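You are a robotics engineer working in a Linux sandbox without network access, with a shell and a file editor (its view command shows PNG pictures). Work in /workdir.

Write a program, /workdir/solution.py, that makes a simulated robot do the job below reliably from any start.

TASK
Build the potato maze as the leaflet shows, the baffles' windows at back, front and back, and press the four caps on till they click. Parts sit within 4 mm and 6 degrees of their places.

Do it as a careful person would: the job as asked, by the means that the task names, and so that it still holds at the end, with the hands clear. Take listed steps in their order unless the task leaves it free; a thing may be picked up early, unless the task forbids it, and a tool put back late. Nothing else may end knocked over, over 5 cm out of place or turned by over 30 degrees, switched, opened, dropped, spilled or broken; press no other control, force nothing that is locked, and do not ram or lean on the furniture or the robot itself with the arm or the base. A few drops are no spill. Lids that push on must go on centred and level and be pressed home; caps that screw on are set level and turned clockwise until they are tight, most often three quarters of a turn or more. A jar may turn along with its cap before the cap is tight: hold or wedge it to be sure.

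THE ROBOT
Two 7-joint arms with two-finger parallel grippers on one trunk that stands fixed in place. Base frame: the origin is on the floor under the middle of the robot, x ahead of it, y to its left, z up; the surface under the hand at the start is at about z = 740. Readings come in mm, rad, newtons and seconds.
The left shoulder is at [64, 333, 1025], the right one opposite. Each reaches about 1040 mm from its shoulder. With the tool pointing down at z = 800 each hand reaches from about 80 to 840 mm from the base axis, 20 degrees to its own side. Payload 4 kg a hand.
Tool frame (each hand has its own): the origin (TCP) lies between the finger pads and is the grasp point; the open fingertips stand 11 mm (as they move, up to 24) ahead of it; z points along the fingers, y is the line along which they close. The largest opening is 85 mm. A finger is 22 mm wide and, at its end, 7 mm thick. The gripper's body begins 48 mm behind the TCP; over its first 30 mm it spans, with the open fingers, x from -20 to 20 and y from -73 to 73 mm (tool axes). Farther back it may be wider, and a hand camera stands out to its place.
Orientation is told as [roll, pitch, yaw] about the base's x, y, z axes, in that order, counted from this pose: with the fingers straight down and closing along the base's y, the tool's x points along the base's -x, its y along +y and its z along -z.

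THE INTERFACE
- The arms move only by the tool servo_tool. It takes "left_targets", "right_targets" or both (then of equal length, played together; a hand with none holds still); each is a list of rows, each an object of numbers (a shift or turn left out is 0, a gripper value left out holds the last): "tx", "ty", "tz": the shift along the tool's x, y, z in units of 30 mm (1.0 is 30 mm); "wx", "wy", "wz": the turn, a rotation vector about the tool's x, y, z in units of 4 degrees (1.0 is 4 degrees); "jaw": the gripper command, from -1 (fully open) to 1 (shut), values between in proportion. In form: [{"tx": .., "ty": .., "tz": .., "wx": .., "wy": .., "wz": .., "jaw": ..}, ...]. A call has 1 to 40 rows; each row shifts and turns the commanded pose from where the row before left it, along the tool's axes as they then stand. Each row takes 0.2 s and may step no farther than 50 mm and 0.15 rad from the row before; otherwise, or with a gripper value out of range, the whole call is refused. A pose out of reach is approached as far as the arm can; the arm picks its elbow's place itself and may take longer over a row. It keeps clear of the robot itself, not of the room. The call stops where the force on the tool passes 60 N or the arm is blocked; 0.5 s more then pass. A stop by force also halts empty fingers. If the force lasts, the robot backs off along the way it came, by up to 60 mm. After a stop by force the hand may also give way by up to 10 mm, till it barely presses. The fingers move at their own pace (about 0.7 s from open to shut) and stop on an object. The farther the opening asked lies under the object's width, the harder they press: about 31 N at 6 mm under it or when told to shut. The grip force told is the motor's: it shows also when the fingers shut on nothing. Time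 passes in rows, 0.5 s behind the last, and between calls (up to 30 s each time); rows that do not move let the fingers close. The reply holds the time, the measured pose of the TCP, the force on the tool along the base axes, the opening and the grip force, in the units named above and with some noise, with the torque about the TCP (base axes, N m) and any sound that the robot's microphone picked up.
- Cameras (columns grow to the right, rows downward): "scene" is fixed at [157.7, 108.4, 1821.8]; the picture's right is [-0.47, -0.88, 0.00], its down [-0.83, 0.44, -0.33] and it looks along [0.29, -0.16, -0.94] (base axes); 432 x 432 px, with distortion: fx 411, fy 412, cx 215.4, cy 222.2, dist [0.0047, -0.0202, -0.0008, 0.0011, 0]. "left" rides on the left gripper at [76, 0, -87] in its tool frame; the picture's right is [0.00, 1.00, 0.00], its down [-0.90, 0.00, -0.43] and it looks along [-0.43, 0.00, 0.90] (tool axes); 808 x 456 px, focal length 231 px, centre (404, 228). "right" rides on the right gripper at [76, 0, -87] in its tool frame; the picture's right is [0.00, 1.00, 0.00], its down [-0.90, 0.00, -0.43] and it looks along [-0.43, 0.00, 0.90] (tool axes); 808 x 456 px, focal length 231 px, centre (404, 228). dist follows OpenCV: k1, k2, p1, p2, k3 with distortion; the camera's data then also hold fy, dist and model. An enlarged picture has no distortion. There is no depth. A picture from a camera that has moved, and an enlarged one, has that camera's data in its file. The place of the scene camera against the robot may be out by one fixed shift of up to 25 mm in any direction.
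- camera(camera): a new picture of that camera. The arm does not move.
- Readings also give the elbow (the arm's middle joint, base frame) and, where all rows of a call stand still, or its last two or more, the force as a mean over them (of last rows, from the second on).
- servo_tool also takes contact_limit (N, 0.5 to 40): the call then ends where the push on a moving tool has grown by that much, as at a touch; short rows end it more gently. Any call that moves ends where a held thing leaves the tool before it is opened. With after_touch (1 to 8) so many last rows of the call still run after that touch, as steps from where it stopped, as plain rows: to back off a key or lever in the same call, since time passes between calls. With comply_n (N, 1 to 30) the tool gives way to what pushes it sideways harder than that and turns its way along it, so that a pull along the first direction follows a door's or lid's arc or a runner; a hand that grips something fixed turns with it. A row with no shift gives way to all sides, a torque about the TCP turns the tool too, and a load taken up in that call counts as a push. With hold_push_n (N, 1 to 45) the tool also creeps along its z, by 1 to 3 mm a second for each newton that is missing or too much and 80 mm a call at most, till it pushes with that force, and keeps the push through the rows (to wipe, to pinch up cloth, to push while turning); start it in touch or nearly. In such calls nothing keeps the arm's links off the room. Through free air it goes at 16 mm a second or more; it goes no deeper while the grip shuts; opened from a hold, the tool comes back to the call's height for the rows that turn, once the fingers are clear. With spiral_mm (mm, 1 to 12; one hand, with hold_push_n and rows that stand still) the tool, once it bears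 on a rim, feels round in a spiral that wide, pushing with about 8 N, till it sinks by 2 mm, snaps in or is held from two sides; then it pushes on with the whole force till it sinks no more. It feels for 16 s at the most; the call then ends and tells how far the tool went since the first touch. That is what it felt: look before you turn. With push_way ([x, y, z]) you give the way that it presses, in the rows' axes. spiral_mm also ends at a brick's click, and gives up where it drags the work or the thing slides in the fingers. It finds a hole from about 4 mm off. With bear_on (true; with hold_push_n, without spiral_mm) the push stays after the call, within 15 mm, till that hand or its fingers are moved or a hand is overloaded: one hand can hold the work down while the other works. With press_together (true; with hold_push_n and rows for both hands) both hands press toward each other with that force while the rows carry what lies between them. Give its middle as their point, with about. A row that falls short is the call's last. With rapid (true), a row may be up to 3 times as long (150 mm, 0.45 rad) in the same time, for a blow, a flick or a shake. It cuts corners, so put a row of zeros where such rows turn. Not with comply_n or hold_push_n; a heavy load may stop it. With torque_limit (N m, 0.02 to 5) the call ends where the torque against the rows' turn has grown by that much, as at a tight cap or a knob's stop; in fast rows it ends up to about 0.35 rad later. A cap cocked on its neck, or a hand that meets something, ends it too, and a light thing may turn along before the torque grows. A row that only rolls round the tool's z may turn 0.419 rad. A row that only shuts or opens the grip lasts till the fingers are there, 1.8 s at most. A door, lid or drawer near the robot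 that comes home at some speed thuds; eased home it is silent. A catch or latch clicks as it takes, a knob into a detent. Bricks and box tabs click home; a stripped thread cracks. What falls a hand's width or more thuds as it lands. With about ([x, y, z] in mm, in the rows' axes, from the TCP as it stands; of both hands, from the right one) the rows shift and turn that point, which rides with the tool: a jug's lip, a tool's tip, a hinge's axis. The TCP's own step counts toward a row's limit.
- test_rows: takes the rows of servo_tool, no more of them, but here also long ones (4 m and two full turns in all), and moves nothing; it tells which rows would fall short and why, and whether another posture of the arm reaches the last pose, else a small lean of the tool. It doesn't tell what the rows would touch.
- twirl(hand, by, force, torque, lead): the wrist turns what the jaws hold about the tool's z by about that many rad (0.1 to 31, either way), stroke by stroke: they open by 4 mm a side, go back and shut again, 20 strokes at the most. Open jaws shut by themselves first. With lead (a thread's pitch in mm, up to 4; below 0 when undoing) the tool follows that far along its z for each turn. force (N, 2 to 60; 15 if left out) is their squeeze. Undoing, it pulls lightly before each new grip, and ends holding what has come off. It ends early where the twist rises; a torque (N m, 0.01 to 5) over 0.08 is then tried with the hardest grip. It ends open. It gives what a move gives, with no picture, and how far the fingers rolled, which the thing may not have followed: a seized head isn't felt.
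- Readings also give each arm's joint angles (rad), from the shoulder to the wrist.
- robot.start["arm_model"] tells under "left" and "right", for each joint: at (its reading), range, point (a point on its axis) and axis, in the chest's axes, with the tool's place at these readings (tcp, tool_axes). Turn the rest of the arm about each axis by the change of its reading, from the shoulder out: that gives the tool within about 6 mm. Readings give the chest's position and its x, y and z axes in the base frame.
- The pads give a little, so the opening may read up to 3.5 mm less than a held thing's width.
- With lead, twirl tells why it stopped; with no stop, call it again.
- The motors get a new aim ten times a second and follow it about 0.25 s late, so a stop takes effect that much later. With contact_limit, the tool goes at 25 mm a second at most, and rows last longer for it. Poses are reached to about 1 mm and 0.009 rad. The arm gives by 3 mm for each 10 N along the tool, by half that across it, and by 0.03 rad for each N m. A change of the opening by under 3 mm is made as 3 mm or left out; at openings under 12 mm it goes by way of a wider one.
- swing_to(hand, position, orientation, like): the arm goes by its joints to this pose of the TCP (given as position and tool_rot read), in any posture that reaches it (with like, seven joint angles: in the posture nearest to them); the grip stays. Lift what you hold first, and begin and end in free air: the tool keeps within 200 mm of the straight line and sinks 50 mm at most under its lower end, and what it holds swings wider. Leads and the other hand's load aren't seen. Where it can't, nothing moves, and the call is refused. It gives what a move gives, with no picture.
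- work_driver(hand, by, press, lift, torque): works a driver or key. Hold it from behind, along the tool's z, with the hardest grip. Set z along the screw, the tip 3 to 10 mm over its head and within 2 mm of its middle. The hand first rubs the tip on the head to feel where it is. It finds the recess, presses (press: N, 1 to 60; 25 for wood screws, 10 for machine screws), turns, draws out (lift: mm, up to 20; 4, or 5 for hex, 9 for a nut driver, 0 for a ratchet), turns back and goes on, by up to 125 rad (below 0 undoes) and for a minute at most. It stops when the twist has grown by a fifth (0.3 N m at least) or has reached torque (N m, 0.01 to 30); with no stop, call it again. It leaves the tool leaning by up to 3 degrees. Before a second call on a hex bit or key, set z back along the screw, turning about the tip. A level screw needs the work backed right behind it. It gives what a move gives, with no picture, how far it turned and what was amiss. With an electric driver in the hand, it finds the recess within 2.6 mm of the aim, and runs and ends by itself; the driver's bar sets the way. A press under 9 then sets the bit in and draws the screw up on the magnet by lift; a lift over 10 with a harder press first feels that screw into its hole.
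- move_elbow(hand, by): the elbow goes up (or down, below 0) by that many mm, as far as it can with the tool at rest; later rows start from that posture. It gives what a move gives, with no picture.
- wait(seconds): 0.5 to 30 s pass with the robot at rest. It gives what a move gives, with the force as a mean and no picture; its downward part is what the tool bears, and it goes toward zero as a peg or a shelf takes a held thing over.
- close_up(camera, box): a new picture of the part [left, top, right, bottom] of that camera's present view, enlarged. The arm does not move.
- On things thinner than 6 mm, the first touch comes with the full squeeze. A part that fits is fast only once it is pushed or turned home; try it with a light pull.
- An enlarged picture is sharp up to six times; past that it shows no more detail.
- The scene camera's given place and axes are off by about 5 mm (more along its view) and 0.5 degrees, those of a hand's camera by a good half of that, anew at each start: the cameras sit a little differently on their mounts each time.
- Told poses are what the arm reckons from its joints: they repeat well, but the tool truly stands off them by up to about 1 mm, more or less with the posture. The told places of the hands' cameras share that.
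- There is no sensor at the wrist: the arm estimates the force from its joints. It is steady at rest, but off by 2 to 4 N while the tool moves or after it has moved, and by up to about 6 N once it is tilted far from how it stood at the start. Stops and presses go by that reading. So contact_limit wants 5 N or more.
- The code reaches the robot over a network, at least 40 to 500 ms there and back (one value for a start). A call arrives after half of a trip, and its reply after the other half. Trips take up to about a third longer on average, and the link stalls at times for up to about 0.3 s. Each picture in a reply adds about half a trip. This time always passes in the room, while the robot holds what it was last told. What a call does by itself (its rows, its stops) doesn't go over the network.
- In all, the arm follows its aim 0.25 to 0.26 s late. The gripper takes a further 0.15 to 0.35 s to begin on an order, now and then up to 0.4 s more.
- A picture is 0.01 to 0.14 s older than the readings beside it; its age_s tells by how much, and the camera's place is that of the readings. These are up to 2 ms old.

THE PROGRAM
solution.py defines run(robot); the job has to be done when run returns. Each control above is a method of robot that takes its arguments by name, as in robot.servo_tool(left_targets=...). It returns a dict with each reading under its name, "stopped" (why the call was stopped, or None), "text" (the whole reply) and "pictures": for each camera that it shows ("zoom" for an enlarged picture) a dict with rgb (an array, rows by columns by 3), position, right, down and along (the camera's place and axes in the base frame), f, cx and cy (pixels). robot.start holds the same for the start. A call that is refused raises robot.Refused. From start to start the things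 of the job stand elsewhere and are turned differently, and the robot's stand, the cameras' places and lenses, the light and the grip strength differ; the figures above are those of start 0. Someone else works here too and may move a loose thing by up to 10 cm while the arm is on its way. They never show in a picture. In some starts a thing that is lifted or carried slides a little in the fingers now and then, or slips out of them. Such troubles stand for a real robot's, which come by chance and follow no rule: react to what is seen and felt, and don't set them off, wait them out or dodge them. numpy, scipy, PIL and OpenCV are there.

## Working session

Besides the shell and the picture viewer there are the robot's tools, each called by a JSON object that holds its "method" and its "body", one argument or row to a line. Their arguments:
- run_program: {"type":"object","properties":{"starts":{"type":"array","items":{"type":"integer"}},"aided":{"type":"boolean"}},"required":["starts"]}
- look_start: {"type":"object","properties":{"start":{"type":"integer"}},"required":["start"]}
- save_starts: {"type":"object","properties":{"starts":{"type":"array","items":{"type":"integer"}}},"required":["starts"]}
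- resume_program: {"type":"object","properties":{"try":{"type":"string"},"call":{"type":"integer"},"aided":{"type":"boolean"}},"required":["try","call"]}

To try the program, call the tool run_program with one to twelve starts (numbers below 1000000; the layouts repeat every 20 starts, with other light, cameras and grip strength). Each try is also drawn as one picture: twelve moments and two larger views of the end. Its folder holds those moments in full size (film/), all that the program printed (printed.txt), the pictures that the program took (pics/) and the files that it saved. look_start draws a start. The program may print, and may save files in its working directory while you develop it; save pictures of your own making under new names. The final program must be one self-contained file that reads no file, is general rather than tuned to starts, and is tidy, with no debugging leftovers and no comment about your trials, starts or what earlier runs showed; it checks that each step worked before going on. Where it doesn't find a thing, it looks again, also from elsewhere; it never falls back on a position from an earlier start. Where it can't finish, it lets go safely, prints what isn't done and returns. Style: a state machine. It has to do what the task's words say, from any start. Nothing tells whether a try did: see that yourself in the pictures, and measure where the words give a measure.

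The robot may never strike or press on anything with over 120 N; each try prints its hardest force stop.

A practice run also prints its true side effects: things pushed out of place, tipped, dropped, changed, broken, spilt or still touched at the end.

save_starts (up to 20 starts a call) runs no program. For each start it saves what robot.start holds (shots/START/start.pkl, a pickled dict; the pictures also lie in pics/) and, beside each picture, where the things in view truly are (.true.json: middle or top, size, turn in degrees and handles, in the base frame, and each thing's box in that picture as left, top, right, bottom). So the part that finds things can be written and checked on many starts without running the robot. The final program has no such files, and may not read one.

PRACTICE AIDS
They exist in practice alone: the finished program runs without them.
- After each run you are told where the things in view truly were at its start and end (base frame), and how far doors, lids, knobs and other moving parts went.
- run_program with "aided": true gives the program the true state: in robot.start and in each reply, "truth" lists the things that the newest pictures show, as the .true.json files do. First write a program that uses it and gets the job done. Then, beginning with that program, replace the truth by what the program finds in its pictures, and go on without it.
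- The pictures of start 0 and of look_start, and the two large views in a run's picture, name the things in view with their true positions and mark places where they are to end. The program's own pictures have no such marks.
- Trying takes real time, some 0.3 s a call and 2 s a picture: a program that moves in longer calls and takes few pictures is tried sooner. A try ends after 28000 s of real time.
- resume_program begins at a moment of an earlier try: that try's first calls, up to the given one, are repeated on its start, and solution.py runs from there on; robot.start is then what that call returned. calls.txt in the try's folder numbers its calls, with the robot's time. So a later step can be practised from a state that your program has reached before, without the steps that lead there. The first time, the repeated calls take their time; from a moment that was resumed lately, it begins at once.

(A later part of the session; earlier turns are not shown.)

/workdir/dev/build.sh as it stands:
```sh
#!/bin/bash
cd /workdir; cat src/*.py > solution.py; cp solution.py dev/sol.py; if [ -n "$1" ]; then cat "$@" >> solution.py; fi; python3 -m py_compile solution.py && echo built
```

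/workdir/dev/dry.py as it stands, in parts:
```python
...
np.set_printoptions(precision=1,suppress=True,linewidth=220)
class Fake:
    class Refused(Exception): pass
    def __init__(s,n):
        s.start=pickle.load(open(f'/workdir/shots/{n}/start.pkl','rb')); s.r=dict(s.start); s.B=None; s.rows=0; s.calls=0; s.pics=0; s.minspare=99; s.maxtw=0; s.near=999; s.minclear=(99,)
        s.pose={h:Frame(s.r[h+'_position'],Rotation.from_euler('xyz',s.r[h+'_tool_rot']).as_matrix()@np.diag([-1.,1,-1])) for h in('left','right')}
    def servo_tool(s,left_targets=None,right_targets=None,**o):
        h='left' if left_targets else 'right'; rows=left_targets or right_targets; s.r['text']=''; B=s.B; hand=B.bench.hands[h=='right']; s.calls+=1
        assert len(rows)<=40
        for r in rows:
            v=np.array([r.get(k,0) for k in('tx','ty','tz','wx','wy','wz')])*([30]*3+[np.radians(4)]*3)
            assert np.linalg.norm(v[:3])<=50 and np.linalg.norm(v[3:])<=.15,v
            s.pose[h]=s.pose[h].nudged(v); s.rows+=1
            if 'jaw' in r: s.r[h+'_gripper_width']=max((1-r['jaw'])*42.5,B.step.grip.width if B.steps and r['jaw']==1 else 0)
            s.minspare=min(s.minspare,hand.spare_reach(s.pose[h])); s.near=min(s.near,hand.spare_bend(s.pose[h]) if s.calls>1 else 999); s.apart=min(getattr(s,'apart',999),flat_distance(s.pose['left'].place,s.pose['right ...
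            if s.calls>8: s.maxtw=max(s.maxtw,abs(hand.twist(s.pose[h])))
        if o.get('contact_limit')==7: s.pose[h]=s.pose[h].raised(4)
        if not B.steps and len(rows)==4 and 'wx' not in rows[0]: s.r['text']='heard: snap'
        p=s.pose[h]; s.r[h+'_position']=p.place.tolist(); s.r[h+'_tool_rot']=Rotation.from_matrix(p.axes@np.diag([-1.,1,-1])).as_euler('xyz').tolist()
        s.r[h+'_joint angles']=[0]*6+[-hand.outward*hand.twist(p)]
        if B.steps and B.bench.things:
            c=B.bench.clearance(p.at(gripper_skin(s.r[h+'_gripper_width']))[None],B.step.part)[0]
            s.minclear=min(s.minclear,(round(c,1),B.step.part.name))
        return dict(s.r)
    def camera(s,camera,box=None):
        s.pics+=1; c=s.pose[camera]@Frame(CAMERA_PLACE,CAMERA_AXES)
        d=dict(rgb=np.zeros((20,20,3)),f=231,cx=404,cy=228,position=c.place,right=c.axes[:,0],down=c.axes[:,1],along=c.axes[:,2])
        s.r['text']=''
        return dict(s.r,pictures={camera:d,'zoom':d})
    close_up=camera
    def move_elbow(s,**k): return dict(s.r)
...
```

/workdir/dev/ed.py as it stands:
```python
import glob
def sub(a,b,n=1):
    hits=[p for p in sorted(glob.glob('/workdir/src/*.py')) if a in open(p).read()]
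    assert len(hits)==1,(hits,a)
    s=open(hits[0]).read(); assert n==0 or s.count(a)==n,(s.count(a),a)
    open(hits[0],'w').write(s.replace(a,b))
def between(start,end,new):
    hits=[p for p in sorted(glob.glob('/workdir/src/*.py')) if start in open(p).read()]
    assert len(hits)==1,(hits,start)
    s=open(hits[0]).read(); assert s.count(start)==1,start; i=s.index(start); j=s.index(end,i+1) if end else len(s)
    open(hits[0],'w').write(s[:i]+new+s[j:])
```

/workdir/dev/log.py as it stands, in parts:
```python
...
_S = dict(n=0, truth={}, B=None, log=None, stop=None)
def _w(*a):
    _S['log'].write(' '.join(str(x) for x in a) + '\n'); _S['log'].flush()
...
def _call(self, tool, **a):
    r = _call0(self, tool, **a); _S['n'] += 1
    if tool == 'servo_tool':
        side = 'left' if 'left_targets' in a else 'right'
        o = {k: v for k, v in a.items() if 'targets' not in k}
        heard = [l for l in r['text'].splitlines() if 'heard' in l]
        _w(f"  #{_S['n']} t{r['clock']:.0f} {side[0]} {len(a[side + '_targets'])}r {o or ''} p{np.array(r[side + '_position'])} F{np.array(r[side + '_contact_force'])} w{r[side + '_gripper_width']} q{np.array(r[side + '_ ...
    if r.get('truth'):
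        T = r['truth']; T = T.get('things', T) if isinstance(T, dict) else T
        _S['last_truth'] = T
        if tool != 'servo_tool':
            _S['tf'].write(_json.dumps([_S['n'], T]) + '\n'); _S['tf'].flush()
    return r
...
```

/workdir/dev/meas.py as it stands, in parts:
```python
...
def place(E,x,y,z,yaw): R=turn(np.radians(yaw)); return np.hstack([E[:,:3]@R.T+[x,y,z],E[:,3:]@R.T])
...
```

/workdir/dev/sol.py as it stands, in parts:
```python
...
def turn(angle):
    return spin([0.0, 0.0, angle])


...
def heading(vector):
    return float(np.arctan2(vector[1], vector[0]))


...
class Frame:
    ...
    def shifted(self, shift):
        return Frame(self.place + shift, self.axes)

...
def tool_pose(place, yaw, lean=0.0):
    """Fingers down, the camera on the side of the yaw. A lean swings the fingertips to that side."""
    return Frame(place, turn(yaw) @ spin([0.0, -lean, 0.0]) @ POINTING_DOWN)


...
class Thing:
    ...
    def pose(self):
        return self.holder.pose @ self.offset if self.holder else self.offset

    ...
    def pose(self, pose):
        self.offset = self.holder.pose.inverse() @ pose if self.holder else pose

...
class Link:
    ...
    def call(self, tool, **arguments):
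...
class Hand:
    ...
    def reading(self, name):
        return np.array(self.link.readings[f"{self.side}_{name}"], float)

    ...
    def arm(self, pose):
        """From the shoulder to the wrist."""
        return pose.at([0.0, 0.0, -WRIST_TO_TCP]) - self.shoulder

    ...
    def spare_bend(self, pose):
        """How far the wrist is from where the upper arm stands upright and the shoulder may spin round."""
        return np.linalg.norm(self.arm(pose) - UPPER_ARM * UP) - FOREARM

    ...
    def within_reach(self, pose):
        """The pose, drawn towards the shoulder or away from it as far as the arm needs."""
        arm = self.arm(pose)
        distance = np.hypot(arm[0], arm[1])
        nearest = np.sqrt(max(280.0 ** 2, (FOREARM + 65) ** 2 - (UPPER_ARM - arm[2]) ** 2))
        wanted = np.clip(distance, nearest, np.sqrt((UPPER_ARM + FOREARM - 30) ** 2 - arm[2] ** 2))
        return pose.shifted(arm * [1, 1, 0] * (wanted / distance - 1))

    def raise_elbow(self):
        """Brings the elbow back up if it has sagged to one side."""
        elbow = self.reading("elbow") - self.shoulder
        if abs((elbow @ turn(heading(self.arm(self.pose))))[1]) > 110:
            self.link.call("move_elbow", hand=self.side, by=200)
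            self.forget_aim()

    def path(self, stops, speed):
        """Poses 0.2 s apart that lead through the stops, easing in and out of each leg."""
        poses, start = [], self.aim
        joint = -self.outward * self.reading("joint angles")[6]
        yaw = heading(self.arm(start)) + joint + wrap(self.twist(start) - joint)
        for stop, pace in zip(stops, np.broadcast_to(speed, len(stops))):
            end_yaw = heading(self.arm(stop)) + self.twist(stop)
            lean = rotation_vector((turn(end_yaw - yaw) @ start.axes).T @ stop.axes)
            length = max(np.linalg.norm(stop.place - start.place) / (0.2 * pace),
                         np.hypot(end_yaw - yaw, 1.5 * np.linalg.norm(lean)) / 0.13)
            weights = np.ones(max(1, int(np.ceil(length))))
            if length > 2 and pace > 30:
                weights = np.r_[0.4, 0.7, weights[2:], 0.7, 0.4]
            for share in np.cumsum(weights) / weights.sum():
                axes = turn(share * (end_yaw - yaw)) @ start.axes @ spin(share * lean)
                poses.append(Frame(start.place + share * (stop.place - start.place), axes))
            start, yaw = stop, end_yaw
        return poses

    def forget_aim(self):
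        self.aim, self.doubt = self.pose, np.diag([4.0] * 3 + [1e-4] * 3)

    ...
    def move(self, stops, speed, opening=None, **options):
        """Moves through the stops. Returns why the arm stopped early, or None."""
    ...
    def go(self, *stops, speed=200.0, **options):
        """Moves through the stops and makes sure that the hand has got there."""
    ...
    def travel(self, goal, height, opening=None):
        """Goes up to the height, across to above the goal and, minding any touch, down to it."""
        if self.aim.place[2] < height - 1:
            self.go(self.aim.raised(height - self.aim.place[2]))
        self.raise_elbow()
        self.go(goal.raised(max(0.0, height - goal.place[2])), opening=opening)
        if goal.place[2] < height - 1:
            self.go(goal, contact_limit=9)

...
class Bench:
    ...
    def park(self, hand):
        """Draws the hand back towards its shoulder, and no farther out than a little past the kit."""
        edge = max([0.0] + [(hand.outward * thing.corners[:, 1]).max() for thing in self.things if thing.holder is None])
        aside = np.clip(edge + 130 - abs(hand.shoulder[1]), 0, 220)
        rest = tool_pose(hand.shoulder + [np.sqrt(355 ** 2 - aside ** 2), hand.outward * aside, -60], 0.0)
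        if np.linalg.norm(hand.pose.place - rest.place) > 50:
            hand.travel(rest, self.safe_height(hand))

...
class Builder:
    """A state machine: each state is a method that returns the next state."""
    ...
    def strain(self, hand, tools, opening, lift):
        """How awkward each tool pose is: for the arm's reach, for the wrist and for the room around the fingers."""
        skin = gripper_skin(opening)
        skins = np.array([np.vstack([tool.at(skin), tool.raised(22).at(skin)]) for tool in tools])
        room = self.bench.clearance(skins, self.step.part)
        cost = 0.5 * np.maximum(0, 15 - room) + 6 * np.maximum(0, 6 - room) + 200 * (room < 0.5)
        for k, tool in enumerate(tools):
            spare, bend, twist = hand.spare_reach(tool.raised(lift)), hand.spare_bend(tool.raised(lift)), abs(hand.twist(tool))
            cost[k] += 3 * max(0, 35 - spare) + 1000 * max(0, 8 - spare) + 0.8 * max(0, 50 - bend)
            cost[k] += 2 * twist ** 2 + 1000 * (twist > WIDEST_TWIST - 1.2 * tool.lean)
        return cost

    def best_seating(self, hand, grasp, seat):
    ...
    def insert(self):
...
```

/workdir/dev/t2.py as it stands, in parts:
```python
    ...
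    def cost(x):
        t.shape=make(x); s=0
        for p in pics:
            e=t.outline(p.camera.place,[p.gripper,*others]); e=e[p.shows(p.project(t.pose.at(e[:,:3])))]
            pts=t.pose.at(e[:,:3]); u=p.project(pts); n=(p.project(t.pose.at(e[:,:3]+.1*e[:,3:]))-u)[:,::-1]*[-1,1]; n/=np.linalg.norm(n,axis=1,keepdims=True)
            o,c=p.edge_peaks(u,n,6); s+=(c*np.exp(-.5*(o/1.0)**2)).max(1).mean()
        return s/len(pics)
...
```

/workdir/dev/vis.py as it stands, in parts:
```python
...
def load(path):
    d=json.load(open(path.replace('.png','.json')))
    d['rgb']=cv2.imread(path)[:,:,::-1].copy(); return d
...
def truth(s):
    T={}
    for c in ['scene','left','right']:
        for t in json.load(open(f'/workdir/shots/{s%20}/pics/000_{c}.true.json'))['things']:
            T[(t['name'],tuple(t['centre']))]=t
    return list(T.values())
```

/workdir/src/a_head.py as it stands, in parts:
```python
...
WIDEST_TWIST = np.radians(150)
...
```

```bash
cd /workdir && cat > /tmp/a.py <<'E'
import sys; sys.path.insert(0,'dev')
from off import *
for n in range(20):
    d={t['name']:t for t in truth(n)}
    print(n,*[f"{k} {np.round(d[k]['centre'][:2])} {d[k]['yaw']:.0f}" for k in('maze lid','clay pot','maze base','window wall')])
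E
python3 /tmp/a.py; ls dev/t*.py; head -30 dev/t6.py
```

```text
0 maze lid [ 559. -396.] -97 clay pot [ 380. -290.] -97 maze base [420. -50.] -162 window wall [348. 235.] -78
1 maze lid [ 650. -280.] -82 clay pot [ 450. -221.] -82 maze base [609.  85.] -89 window wall [459. 388.] -84
2 maze lid [ 527. -282.] -94 clay pot [ 345. -182.] -94 maze base [486.  36.] -32 window wall [353. 292.] -72
3 maze lid [ 611. -306.] -84 clay pot [ 413. -241.] -84 maze base [456.  10.] 110 window wall [422. 354.] -86
4 maze lid [ 617. -212.] -81 clay pot [ 416. -159.] -81 maze base [535. 107.] 8 window wall [407. 358.] -97
5 maze lid [ 526. -306.] -96 clay pot [ 346. -202.] -96 maze base [416.  31.] 48 window wall [328. 365.] -88
6 maze lid [ 566. -306.] -80 clay pot [ 364. -255.] -80 maze base [428.  19.] 153 window wall [389. 364.] -70
7 maze lid [ 552. -225.] -86 clay pot [ 357. -153.] -86 maze base [454.  59.] -14 window wall [375. 364.] -99
8 maze lid [ 644. -242.] -88 clay pot [ 451. -164.] -88 maze base [496.  55.] -4 window wall [463. 296.] -78
9 maze lid [ 519. -138.] -82 clay pot [319. -79.] -82 maze base [452. 181.] -77 window wall [299. 497.] -93
10 maze lid [ 481. -262.] -87 clay pot [ 287. -188.] -87 maze base [444.  53.] 106 window wall [295. 332.] -81
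11 maze lid [ 633. -399.] -91 clay pot [ 446. -309.] -91 maze base [498. -23.] -66 window wall [459. 411.] -115
12 maze lid [ 585. -288.] -85 clay pot [ 388. -220.] -85 maze base [475.  65.] 102 window wall [427. 352.] -85
13 maze lid [ 572. -306.] -91 clay pot [ 384. -217.] -91 maze base [436. 125.] 19 window wall [364. 412.] -81
14 maze lid [ 682. -113.] -92 clay pot [496. -21.] -92 maze base [558. 220.] -175 window wall [450. 534.] -94
15 maze lid [ 562. -295.] -92 clay pot [ 376. -202.] -92 maze base [479.  44.] -59 window wall [379. 316.] -65
16 maze lid [ 619. -298.] -87 clay pot [ 424. -224.] -87 maze base [536.  22.] 112 window wall [422. 446.] -85
17 maze lid [ 601. -225.] -92 clay pot [ 414. -133.] -92 maze base [539.  98.] -132 window wall [419. 420.] -92
18 maze lid [ 485. -206.] -81 clay pot [ 284. -150.] -81 maze base [423. 157.] 77 window wall [319. 457.] -81
19 maze lid [ 591. -362.] -92 clay pot [ 404. -271.] -92 maze base [507.  -4.] 159 window wall [428. 322.] -78
dev/t1.py
dev/t2.py
dev/t3.py
dev/t4.py
dev/t5.py
dev/t6.py
from off import *
for R,n,k in ((38,289,5),(38,291,5),(38,294,5),(34,216,0),(34,218,0),(34,221,0)):
  try: RP(14,R,n)
  except Exception: print('none',n); continue
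  for sp in ([1.5,.5,.3,.004,.004,.004],[.4,.4,4,.004,.004,.004]):
    p,b=RP(14,R,n); t=b.panels[k]; before=t.pose; piv=Frame(t.pose.at([0,0,76]),p.hand.pose.yaw)
    s=b.fit(t,[p],np.array(sp),piv); print(R,n,round(s,2),fmt(piv.inverse()@t.pose@before.inverse()@piv))
```

```bash
cd /workdir && cat > /tmp/e.py <<'E'
import sys; sys.path.insert(0,'dev')
from ed import *
sub("aside = np.clip(edge + 130 - abs(hand.shoulder[1]), 0, 220)","aside = np.clip(edge + 200 - abs(hand.shoulder[1]), 175, 230)")
sub("""            cost[k] += 2 * twist ** 2 + 1000 * (twist > WIDEST_TWIST - 1.2 * tool.lean)
""","""            cost[k] += 2 * twist ** 2 + 1000 * (twist > WIDEST_TWIST - 1.2 * tool.lean)
            cost[k] += 0.5 * max(0, -hand.outward * tool.place[1] - 250)
""")
E
python3 /tmp/e.py; dev/build.sh; python3 - <<'E'
s=open('/workdir/dev/dry.py').read()
s=s.replace("        if o.get('contact_limit')==7","        if V and s.calls>1 and min(bl)<35: print('   ',h,B.steps[0].part.name if B.steps else '',np.round([bl[0],min(bl),bl[-1]]),s.pose[h].place)\n        if o.get('contact_limit')==7")
s=s.replace("        for r in rows:\n","        bl=[]\n        for r in rows:\n").replace("s.rows+=1\n","s.rows+=1; bl.append(hand.spare_bend(s.pose[h]))\n")
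s=s.replace("class Fake:","import os; V=os.environ.get('V')\nclass Fake:")
open('/workdir/dev/dry.py','w').write(s)
E
export V=1; (python3 dev/dry.py 5 6 10 > /tmp/d0.txt 2>&1 &  python3 dev/dry.py 7 9 18 > /tmp/d1.txt 2>&1; wait); cat /tmp/d0.txt /tmp/d1.txt | grep -v 'is built' | sed -E 's#/-?[0-9]+##g' | cut -c1-200
```

```text
built
    left pot [231.  33.  80.] [332.4 562.  965. ]
    right baffle 1 [142.  24.  80.] [ 332.4 -562.   965. ]
    left baffle 1 [109.  28.  28.] [368.  366.4 988. ]
    left baffle 1 [ 28.  28. 151.] [402.1  52.6 988. ]
    right window wall [110.  29.  80.] [ 332.4 -562.   965. ]
    left window wall [48. 32. 32.] [328. 365. 918.]
    left window wall [90. -2. -2.] [328. 365. 977.]
    left window wall [ -0.  -0. 163.] [451.3 107.2 977. ]
    right cap 3 [44. 24. 24.] [ 319.4 -329.5  918. ]
    right cap 3 [ 31.  31. 114.] [ 319.4 -329.5  795. ]
    right cap 3 [130.  23.  23.] [ 319.4 -329.5  919.5]
    right cap 3 [ 29.  29. 335.] [542.5  46.2 919.5]
    right cap 4 [44. 23. 23.] [ 314.2 -379.3  918. ]
    right cap 4 [ 31.  31. 113.] [ 314.2 -379.3  795. ]
    right cap 4 [130.  22.  22.] [ 314.2 -379.3  919.5]
    right cap 4 [ 22.  22. 120.] [ 367.  -111.7  919.5]
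    right  [133.   9.  80.] [ 332.4 -562.   965. ]
    right  [ 73.  29. 114.] [ 372.9 -114.   938. ]
5 poR0 poR0 baL0 baL0 baL0 poR0 poR0 poR0 poR0 wiL0 shL0 loL0 clL0 liR0 caR0 caR0 caR0 caR0 | rows 1733 calls 297 pics 120 spare 39 bend -2 apart 413 twist 118 clear (np.float64(4.0), 'baffle 1') cpu 
    left  [ 71.  -7. 111.] [276.8  23.1 938. ]
6 poR0 poR0 baL0 baL0 baL0 poR0 poR0 poR0 poR0 wiL0 shL0 loL0 clL0 liR0 caR0 caR0 caR0 caR0 | rows 1760 calls 296 pics 120 spare 76 bend -7 apart 435 twist 118 clear (np.float64(4.1), 'baffle 1') cpu 
    right pot [48. 31. 31.] [ 287. -188.  918.]
    right pot [123.  20.  20.] [ 287.  -188.   936.2]
    right pot [ 31.  31. 239.] [460.7  -5.3 936.2]
    left potato [ 71.   4. 358.] [ 291. -261.  918.]
    left baffle 1 [85. -4. -4.] [334.5 338.3 988. ]
    left baffle 1 [ -1.  -1. 163.] [418.3  52.7 988. ]
    left baffle 2 [113.  32.  32.] [374.  344.5 988. ]
    left baffle 2 [ 33.  33. 169.] [420.7  44.5 988. ]
    right post 3 [108.  30.  30.] [ 372.6 -294.7  994. ]
    right post 3 [ 33.  33. 349.] [518.3 127.7 994. ]
    right post 4 [108.  31.  31.] [ 375.4 -348.6  994. ]
    right post 4 [ 32.  32. 223.] [459.8  -0.2 994. ]
    left window wall [34.  5.  5.] [295. 332. 918.]
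    left window wall [22. 22. 40.] [295. 332. 870.]
    left window wall [ 67. -32. -32.] [295. 332. 977.]
    left window wall [-29. -29. 113.] [398.1 123.3 977. ]
    right cap 1 [45. 25. 25.] [ 320.6 -315.5  918. ]
    right cap 1 [ 33.  33. 115.] [ 320.6 -315.5  795. ]
    right cap 1 [131.  24.  24.] [ 320.6 -315.5  919.5]
    right cap 1 [ 28.  28. 159.] [407.9 -92.3 919.5]
    right cap 2 [46. 28. 28.] [ 323.2 -365.4  918. ]
    right cap 2 [134.  27.  27.] [ 323.2 -365.4  919.5]
    right cap 2 [ 26.  26. 271.] [332.  139.5 919.5]
    right cap 3 [56. -5. -5.] [ 280.6 -317.6  918. ]
    right cap 3 [ 4.  4. 92.] [ 280.6 -317.6  795. ]
    right cap 3 [109.  -6.  -6.] [ 280.6 -317.6  919.5]
    right cap 3 [ -2.  -2. 358.] [432.5 184.7 919.5]
    right cap 4 [56. -1. -1.] [ 283.3 -367.5  918. ]
    right cap 4 [ 7.  7. 94.] [ 283.3 -367.5  795. ]
    right cap 4 [112.  -2.  -2.] [ 283.3 -367.5  919.5]
    right cap 4 [  2.   2. 258.] [521.6 -69.1 919.5]
    left  [72. 20. 68.] [343.8 166.4 938. ]
10 poR0 poL0 baL0 baL0 baL0 poR0 poR0 poR0 poR0 wiL0 shL0 loL0 clL0 liR0 caR0 caR0 caR0 caR0 | rows 1749 calls 297 pics 120 spare 30 bend -32 apart 304 twist 128 clear (np.float64(4.0), 'baffle 1') cp
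    right baffle 1 [213.  30.  80.] [ 342.8 -549.2  965. ]
    right window wall [173.  14.  80.] [ 342.8 -549.2  965. ]
    right  [157.  17.  80.] [ 346.5 -544.3  965. ]
    left  [73. 17. 69.] [337.2 155.2 938. ]
    left  [ 72.   3. 123.] [305.7  28.9 938. ]
    left  [137.  20.  80.] [332.4 562.  965. ]
7 poR0 poR0 baL0 baL0 baL0 poR0 poR12 poR0 poR0 wiL0 shL0 loL0 clL0 liR0 caR0 caR0 caR0 caR0 | rows 1830 calls 298 pics 120 spare 50 bend 3 apart 421 twist 118 clear (np.float64(4.0), 'baffle 1') cpu 
    left pot [ 72.  12. 218.] [319. -79. 918.]
    left baffle 1 [ 38.  30. 115.] [429.4 168.9 988. ]
    right window wall [334.  26.  80.] [ 370.9 -507.   965. ]
    left window wall [104.  16.  16.] [299. 497. 977.]
    left window wall [ 13.   8. 163.] [445.9  97.2 977. ]
    left cap 1 [ 72.  21. 340.] [ 363.8 -205.2  918. ]
    left cap 4 [ 72.  13. 372.] [ 331.2 -260.3  918. ]
9 poL0 poL0 baL0 baL0 baL0 poL0 poR0 poR0 poR12 wiL0 shL0 loL0 clL0 liR0 caL0 caR0 caR0 caL0 | rows 1778 calls 298 pics 120 spare 30 bend 8 apart 250 twist 130 clear (np.float64(4.0), 'baffle 1') cpu 
    left potato [ 71.   5. 325.] [ 295. -222.  918.]
    left baffle 1 [41. 32. 90.] [400.4 169.1 988. ]
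    right post 2 [184.  27.  80.] [ 347.5 -543.   965. ]
    left post 2 [ 73.  23. 337.] [ 372.1 -196.5  918. ]
    left window wall [102.  13.  13.] [319. 457. 977.]
    left window wall [14. 14. 88.] [428.1 289.  977. ]
    right cap 3 [382.  24.  80.] [ 347.5 -543.   965. ]
    left cap 3 [ 71.   4. 377.] [ 291.5 -282.2  918. ]
    right cap 4 [36.  9.  9.] [ 299.4 -331.6  918. ]
    right cap 4 [ 17.  17. 102.] [ 299.4 -331.6  795. ]
    right cap 4 [119.   8.   8.] [ 299.4 -331.6  919.5]
    right cap 4 [ 11.  11. 240.] [440.2   9.3 919.5]
    left  [ 72.  11. 130.] [328.9  38.5 938. ]
18 poR0 poL0 baL0 baL0 baL0 poR0 poL0 poL12 poR0 wiL0 shL0 loL0 clL0 liR0 caR0 caR0 caL0 caR0 | rows 1903 calls 300 pics 120 spare 16 bend 4 apart 267 twist 119 clear (np.float64(4.0), 'baffle 1') cpu
```

```bash
cd /workdir && n=$(grep -n '!!' runs/015_start20/log.txt | head -1 | cut -d: -f1); sed -n "$((n-8)),$((n+12))p" runs/015_start20/log.txt | sed 's/ F\[.*\] w/ w/' | cut -c1-170; grep -n 'short' runs/015_start20/calls.txt | head -3 | cut -c1-300
```

```text
  #381 t719 r 1r  p[278.3 -50.5 921. ] w19.5 q[ 3.06 -0.75  1.62  2.02  0.82  1.21 -1.49] ey-341  
  #382 t720 r 1r  p[279.  -49.3 920.9] w19.5 q[ 3.06 -0.73  1.64  2.02  0.81  1.19 -1.47] ey-339  
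    fit base [383] s1.5 -> 0.83 d[-0.18  0.56 -0.01][0.   0.   0.03] TRUTH d[ 2.4 -0.2 -0. ] dyaw -0.2 tilt 0 
    fit post 3 [383] s0.3 -> 0.57 d[-0.   -0.02  0.  ][ 0.21 -0.05 -0.  ] TRUTH d[ 3.7 -0.4 -0.2] dyaw -0.2 tilt 0 
== insert cap 3 #383 t720 real802
  #384 t721 r 1r  p[283.4 -47.3 920.6] w19.5 q[ 3.06 -0.74  1.64  2.01  0.81  1.19 -1.46] ey-342  
  #385 t722 r 2r  p[290.1 -45.9 921.1] w19.5 q[ 3.06 -0.79  1.61  2.    0.85  1.24 -1.48] ey-343  
  #386 t723 r 2r  p[292.1 -45.4 920.9] w19.5 q[ 3.06 -0.78  1.63  1.99  0.84  1.23 -1.46] ey-342  
!! SETBACK the right hand did not get where it should: it fell short
== recover cap 3 #386 t723 real805
== align cap 3 #386 t723 real805
  #387 t724 r 1r  p[290.4 -44.9 921.3] w19.5 q[ 3.06 -0.75  1.65  1.99  0.82  1.2  -1.44] ey-341  
  #388 t725 r 1r  p[289.4 -44.8 921.3] w19.5 q[ 3.06 -0.75  1.64  2.    0.83  1.2  -1.46] ey-341  
  #389 t726 r 1r  p[288.3 -45.1 921.2] w19.5 q[ 3.06 -0.75  1.64  2.    0.82  1.2  -1.46] ey-341  
!! SETBACK the right hand did not get where it should: it fell short
== recover cap 3 #389 t726 real808
== align cap 3 #389 t726 real808
  #390 t727 r 1r  p[287.6 -45.1 921.8] w19.5 q[ 3.06 -0.75  1.64  2.    0.82  1.2  -1.46] ey-341  
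  #391 t728 r 1r  p[286.6 -45.2 921.8] w19.5 q[ 3.06 -0.75  1.64  2.01  0.82  1.19 -1.46] ey-341  
  #392 t729 r 1r  p[286.7 -45.3 921.8] w19.5 q[ 3.06 -0.75  1.64  2.01  0.82  1.19 -1.46] ey-341  
!! SETBACK the right hand did not get where it should: it fell short
```

```bash
cd /workdir && cat > dev/fk.py <<'E'
import pickle,numpy as np
from scipy.spatial.transform import Rotation as R
from scipy.optimize import least_squares
np.set_printoptions(precision=2,suppress=True,linewidth=200)
M=pickle.load(open('/workdir/shots/0/start.pkl','rb'))['arm_model']
def fk(side,q):
    m=M[side]; p=np.array(m['tcp']); A=np.array(m['tool_axes']).T
    for k in range(6,-1,-1):
        r=R.from_rotvec(np.array(m['axis'][k])*(q[k]-m['at'][k])).as_matrix(); o=np.array(m['point'][k]); p=r@(p-o)+o; A=r@A
    return p+[0,0,1025],A
def planar(side,q):
    p,A=fk(side,q); sg=1 if side=='right' else -1; h=np.arctan2(p[1]+332*sg,p[0]-62)
    def f(x):
        P,B=fk(side,np.r_[x[:2],0,x[2:]]); return np.r_[P-p,300*R.from_matrix(B@A.T).as_rotvec()]
    x=least_squares(f,[sg*h,0.3,q[3],0,1.2,q[6]]).x; return np.r_[x[:2],0,x[2:]]
if __name__=='__main__':
  for q in ([3.06,-.75,1.64,2.,.82,1.2,-1.46],[1.0,-.1,1.72,1.92,.12,1.21,.68],[2.71,-1.04,1.92,1.01,.95,1.58,1.58],[2.85,-.57,2.35,1.41,.41,1.33,-1.84],[1.76,.47,1.6,1.92,-.49,1.27,.31],[1.21,1.,1.5,1.09,-1.03,1.77,-1.35],[1.93,-.4,2.17,2.02,.41,.92,-.24],[.93,.51,.62,1.63,-.33,1.1,1.14]):
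    q=np.array(q); g=planar('right',q); p0,A0=fk('right',q); P=np.array([fk('right',q+(g-q)*s)[0]-p0 for s in np.linspace(0,1,21)])
    print(q,g,'dev min',P.min(0),'max',P.max(0))
E
python3 dev/fk.py
```

```text
[ 3.06 -0.75  1.64  2.    0.82  1.2  -1.46] [ 0.89  0.28  0.    1.97 -0.01  0.88 -0.59] dev min [ -0.21 -22.62   0.  ] max [ 17.1    0.   146.29]
[ 1.   -0.1   1.72  1.92  0.12  1.21  0.68] [-0.78  0.04  0.    1.89  0.01  1.21  0.77] dev min [-0.33 -3.76 -0.  ] max [ 0.25  0.   15.39]
[ 2.71 -1.04  1.92  1.01  0.95  1.58  1.58] [ 0.02  0.8   0.    0.98 -0.    1.35  2.05] dev min [-155.11 -113.94   -0.  ] max [  2.59  83.35 474.48]
[ 2.85 -0.57  2.35  1.41  0.41  1.33 -1.84] [ 0.22  0.47  0.    1.39  0.    1.28 -1.54] dev min [-41.31 -34.49  -0.  ] max [  2.93  21.11 232.31]
[ 1.76  0.47  1.6   1.92 -0.49  1.27  0.31] [ 0.63  0.14  0.    1.89  0.01  1.11 -0.32] dev min [ -9.24 -15.56 -35.58] max [0. 0. 0.]
[ 1.21  1.    1.5   1.09 -1.03  1.77 -1.35] [ 0.68  0.67  0.    1.06 -0.    1.41 -1.94] dev min [ -9.75 -37.41 -47.97] max [0. 0. 0.]
[ 1.93 -0.4   2.17  2.02  0.41  0.92 -0.24] [-0.42  0.27  0.    2.   -0.01  0.87  0.16] dev min [  0.   -16.64  -0.  ] max [ 11.16   0.   106.93]
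[ 0.93  0.51  0.62  1.63 -0.33  1.1   1.14] [ 0.52  0.47  0.    1.61 -0.    1.05  0.84] dev min [-3.54 -3.32 -7.19] max [0. 0. 0.]
```

```bash
cd /workdir && cat > /tmp/e.py <<'E'
import sys; sys.path.insert(0,'dev')
from ed import *
between("    def raise_elbow(self):","    def path(self","""    def straighten(self):
        \"\"\"Brings the elbow back up if it has sagged to one side, and unwinds a shoulder that has spun round.\"\"\"
        elbow = self.reading("elbow") - self.shoulder
        if abs((elbow @ turn(heading(self.arm(self.pose))))[1]) > 110:
            self.link.call("move_elbow", hand=self.side, by=200)
            self.forget_aim()
        if abs(self.reading("joint angles")[2]) > 1.2:
            self.move([self.within_reach(self.aim.shifted(self.arm(self.aim) * [-0.9, -0.9, 0]))], 200.0)
            like = self.reading("joint angles") * [0, 0, 0, 1, 0, 1, 1] + [-self.outward * heading(self.arm(self.pose)), 0.2, 0, 0, 0, 0, 0]
            self.link.call("swing_to", hand=self.side, position=self.reading("position").tolist(),
                           orientation=self.reading("tool_rot").tolist(), like=like.tolist())
            self.forget_aim()

""")
sub("self.raise_elbow()","self.straighten()")
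E
python3 /tmp/e.py; python3 - <<'E'
s=open('/workdir/dev/log.py').read()
s=s.replace("    if r.get('truth'):\n        T = r['truth']","    elif tool in ('move_elbow', 'swing_to'):\n        side = a['hand']; _w(f\"  #{_S['n']} t{r['clock']:.0f} {side[0]} {tool} p{np.array(r[side + '_position'])} q{np.array(r[side + '_joint angles'])} ey{r[side + '_elbow'][1]:.0f}\", (r['stopped'] or '')[:60])\n    if r.get('truth'):\n        T = r['truth']")
s=s.replace("if tool != 'servo_tool':","if tool in ('camera', 'close_up'):")
open('/workdir/dev/log.py','w').write(s)
E
cat > dev/x5.py <<'E'

_run0 = run
def run(robot):
    _S.update(log=open('log.txt', 'w'), pf=open('pics.jsonl', 'w'), tf=open('truth.jsonl', 'w'), t0=_time.time(), n=0)
    B = _S['B'] = Builder(robot); h = B.bench.hands[1]; B.bench.park(B.bench.hands[0])
    def show(t): print(t, h.pose.place, h.reading('joint angles'), h.reading('elbow'), B.link.readings['clock'])
    h.go(tool_pose([500, -100, 1000], 0.5)); show('out')
    r = B.link.call('move_elbow', hand='right', by=-60); h.forget_aim(); show('down'); print(r['text'][:300])
    h.straighten(); show('straight')
    r = B.link.call('move_elbow', hand='right', by=-80); h.forget_aim(); show('down')
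    h.go(tool_pose([260, -480, 1030], 0.5)); show('in')
    h.go(tool_pose([600, -380, 960], 0.5)); show('out')
    h.straighten(); show('straight'); print(B.link.readings['text'][:300])
    h.go(tool_pose([400, -50, 960], 0.5)); show('base')
    h.go(tool_pose([260, -400, 1030], 0.5)); show('in')
    r = B.link.call('move_elbow', hand='right', by=-40); h.forget_aim(); show('down')
    h.go(tool_pose([300, -520, 1030], 0.5)); show('side')
    h.straighten(); show('straight')
    h.go(tool_pose([400, -50, 960], 0.5)); show('base')
E
dev/build.sh dev/log.py dev/x5.py
```

```text
built
```

{"method": "run_program", "body": {
  "starts": [20]
}}

```text
start 20: the program ran to its end; ended at 66 s after 18 calls; force stops 0; side effects: none; picture: runs/016_start20/film.png
truly, at the start (base frame, mm): maze base middle [420.0, -50.0, 752.0], turned -162.0 degrees; window wall middle [348.0, 235.0, 791.0], turned -78.0 degrees; black baffle middle [387.0, 244.0, 798.0], turned -78.0 degrees; black baffle middle [426.0, 252.0, 798.0], turned -78.0 degrees; black baffle middle [466.0, 260.0, 798.0], turned -78.0 degrees; short wall middle [505.0, 269.0, 791.0], turned -78.0 degrees; clear pane middle [544.0, 277.0, 791.0], turned -78.0 degrees; long wall middle [583.0, 285.0, 791.0], turned -78.0 degrees; corner post middle [459.0, -303.0, 811.0], turned -97.0 degrees; corner post middle [453.0, -356.0, 811.0], turned -97.0 degrees; corner post middle [447.0, -410.0, 811.0], turned -97.0 degrees; corner post middle [440.0, -464.0, 811.0], turned -97.0 degrees; clay pot middle [380.0, -290.0, 762.0], turned -97.0 degrees; seed potato middle [372.0, -362.0, 772.0], turned -97.0 degrees; maze lid middle [559.0, -396.0, 757.0], turned -97.0 degrees; post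 cap middle [392.0, -422.0, 752.0], turned 83.0 degrees
truly, at the end (base frame, mm): maze base middle [420.0, -50.0, 752.0], turned -162.0 degrees; window wall middle [348.0, 235.0, 791.0], turned -78.0 degrees; black baffle middle [387.0, 244.0, 798.0], turned -78.0 degrees; black baffle middle [426.0, 252.0, 798.0], turned -78.0 degrees; black baffle middle [466.0, 260.0, 798.0], turned -78.0 degrees; short wall middle [505.0, 269.0, 791.0], turned -78.0 degrees; clear pane middle [544.0, 277.0, 791.0], turned -78.0 degrees; long wall middle [583.0, 285.0, 791.0], turned -78.0 degrees; corner post middle [459.0, -303.0, 811.0], turned -97.0 degrees; corner post middle [453.0, -356.0, 811.0], turned -97.0 degrees; corner post middle [447.0, -410.0, 811.0], turned -97.0 degrees; corner post middle [440.0, -464.0, 811.0], turned -97.0 degrees; clay pot middle [380.0, -290.0, 762.0], turned -97.0 degrees; seed potato middle [372.0, -362.0, 772.0], turned -97.0 degrees; maze lid middle [559.0, -396.0, 757.0], turned -97.0 degrees; post cap middle [392.0, -422.0, 752.0], turned 83.0 degrees
out [ 498.7 -100.3 1001.4] [ 0.74  0.49  0.42  1.38 -0.2   1.31  0.19] [ 213.  -197.9 1393.9] 13.2
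down [ 498.6 -100.2 1001. ] [ 1.14  0.72  1.27  1.4  -0.68  1.5   0.59] [ 187.   -75.9 1336. ] 15.8
clock: 15.8
left_position: [371.3, 506.9, 964.6]
left_tool_rot: [0.002, 0.005, 3.138]
left_contact_force: [-0.8, 1.4, -0.2]
left_ft_torque: [-0.25, -0.17, -0.06]
left_gripper_width: 85.2
left_gripper_force: 0.1
left_joint angles: [-0.291, 0.208, 0.279, 1.911, -0.072, 1.028, 0.606]
left_elbow: [142.8
straight [ 498.9 -100.5 1001.2] [ 0.79  0.5   0.51  1.39 -0.24  1.31  0.23] [ 209.  -188.3 1391.9] 18.2
down [ 498.5 -100.2 1001. ] [ 1.17  0.79  1.39  1.4  -0.76  1.56  0.65] [ 188.1  -56.1 1318. ] 20.8
in [ 260.2 -480.7 1028.4] [ 1.42  0.23  2.35  2.04 -0.17  1.26  1.49] [  90.  -235.  1433.8] 24.4
out [ 601.4 -379.8  960.6] [ 2.56 -0.76  2.25  1.29  0.58  1.36  0.21] [ 308.  -474.  1333.1] 27.9
straight [ 396.3 -361.2  960.9] [-0.15  0.17 -0.07  1.97  0.01  0.99  0.59] [ 128.7 -346.  1440.1] 39.4
clock: 39.4
left_position: [371.3, 506.9, 964.6]
left_tool_rot: [0.002, 0.005, 3.138]
left_contact_force: [0.0, 1.0, -0.2]
left_ft_torque: [-0.37, -0.11, 0.0]
left_gripper_width: 85.2
left_gripper_force: 0.1
left_joint angles: [-0.291, 0.208, 0.279, 1.911, -0.072, 1.028, 0.606]
left_elbow: [142.8, 3
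base [401.  -49.6 959.9] [ 0.48  0.42 -0.3   1.64  0.13  1.11 -0.32] [ 213.  -257.8 1410. ] 42.4
in [ 260.  -401.4 1029.1] [-0.12 -0.21  0.18  2.1   0.04  1.26  0.79] [ -28.  -325.1 1435.8] 45.8
down [ 260.5 -401.2 1028.8] [ 1.07 -0.51  0.88  2.11  0.39  1.38  0.17] [ -29.  -509.  1394.9] 48.9
side [ 298.9 -520.1 1030.6] [ 1.21 -0.58  1.28  1.92  0.56  1.44  0.43] [ -10.9 -544.8 1380.1] 50.9
straight [ 348.6 -558.6 1030.3] [-0.85  0.18 -0.21  1.72  0.04  1.26  1.13] [ 105.  -388.9 1439. ] 61.8
base [400.7 -49.2 959.4] [ 0.28  0.47 -0.61  1.64  0.29  1.13 -0.46] [ 242.1 -284.8 1402.1] 65.5
```

```bash
cd /workdir && sed -i 's/\[1\]) > 110:/[1]) > 135:/' src/e_hand.py && dev/build.sh dev/log.py
```

```text
built
```

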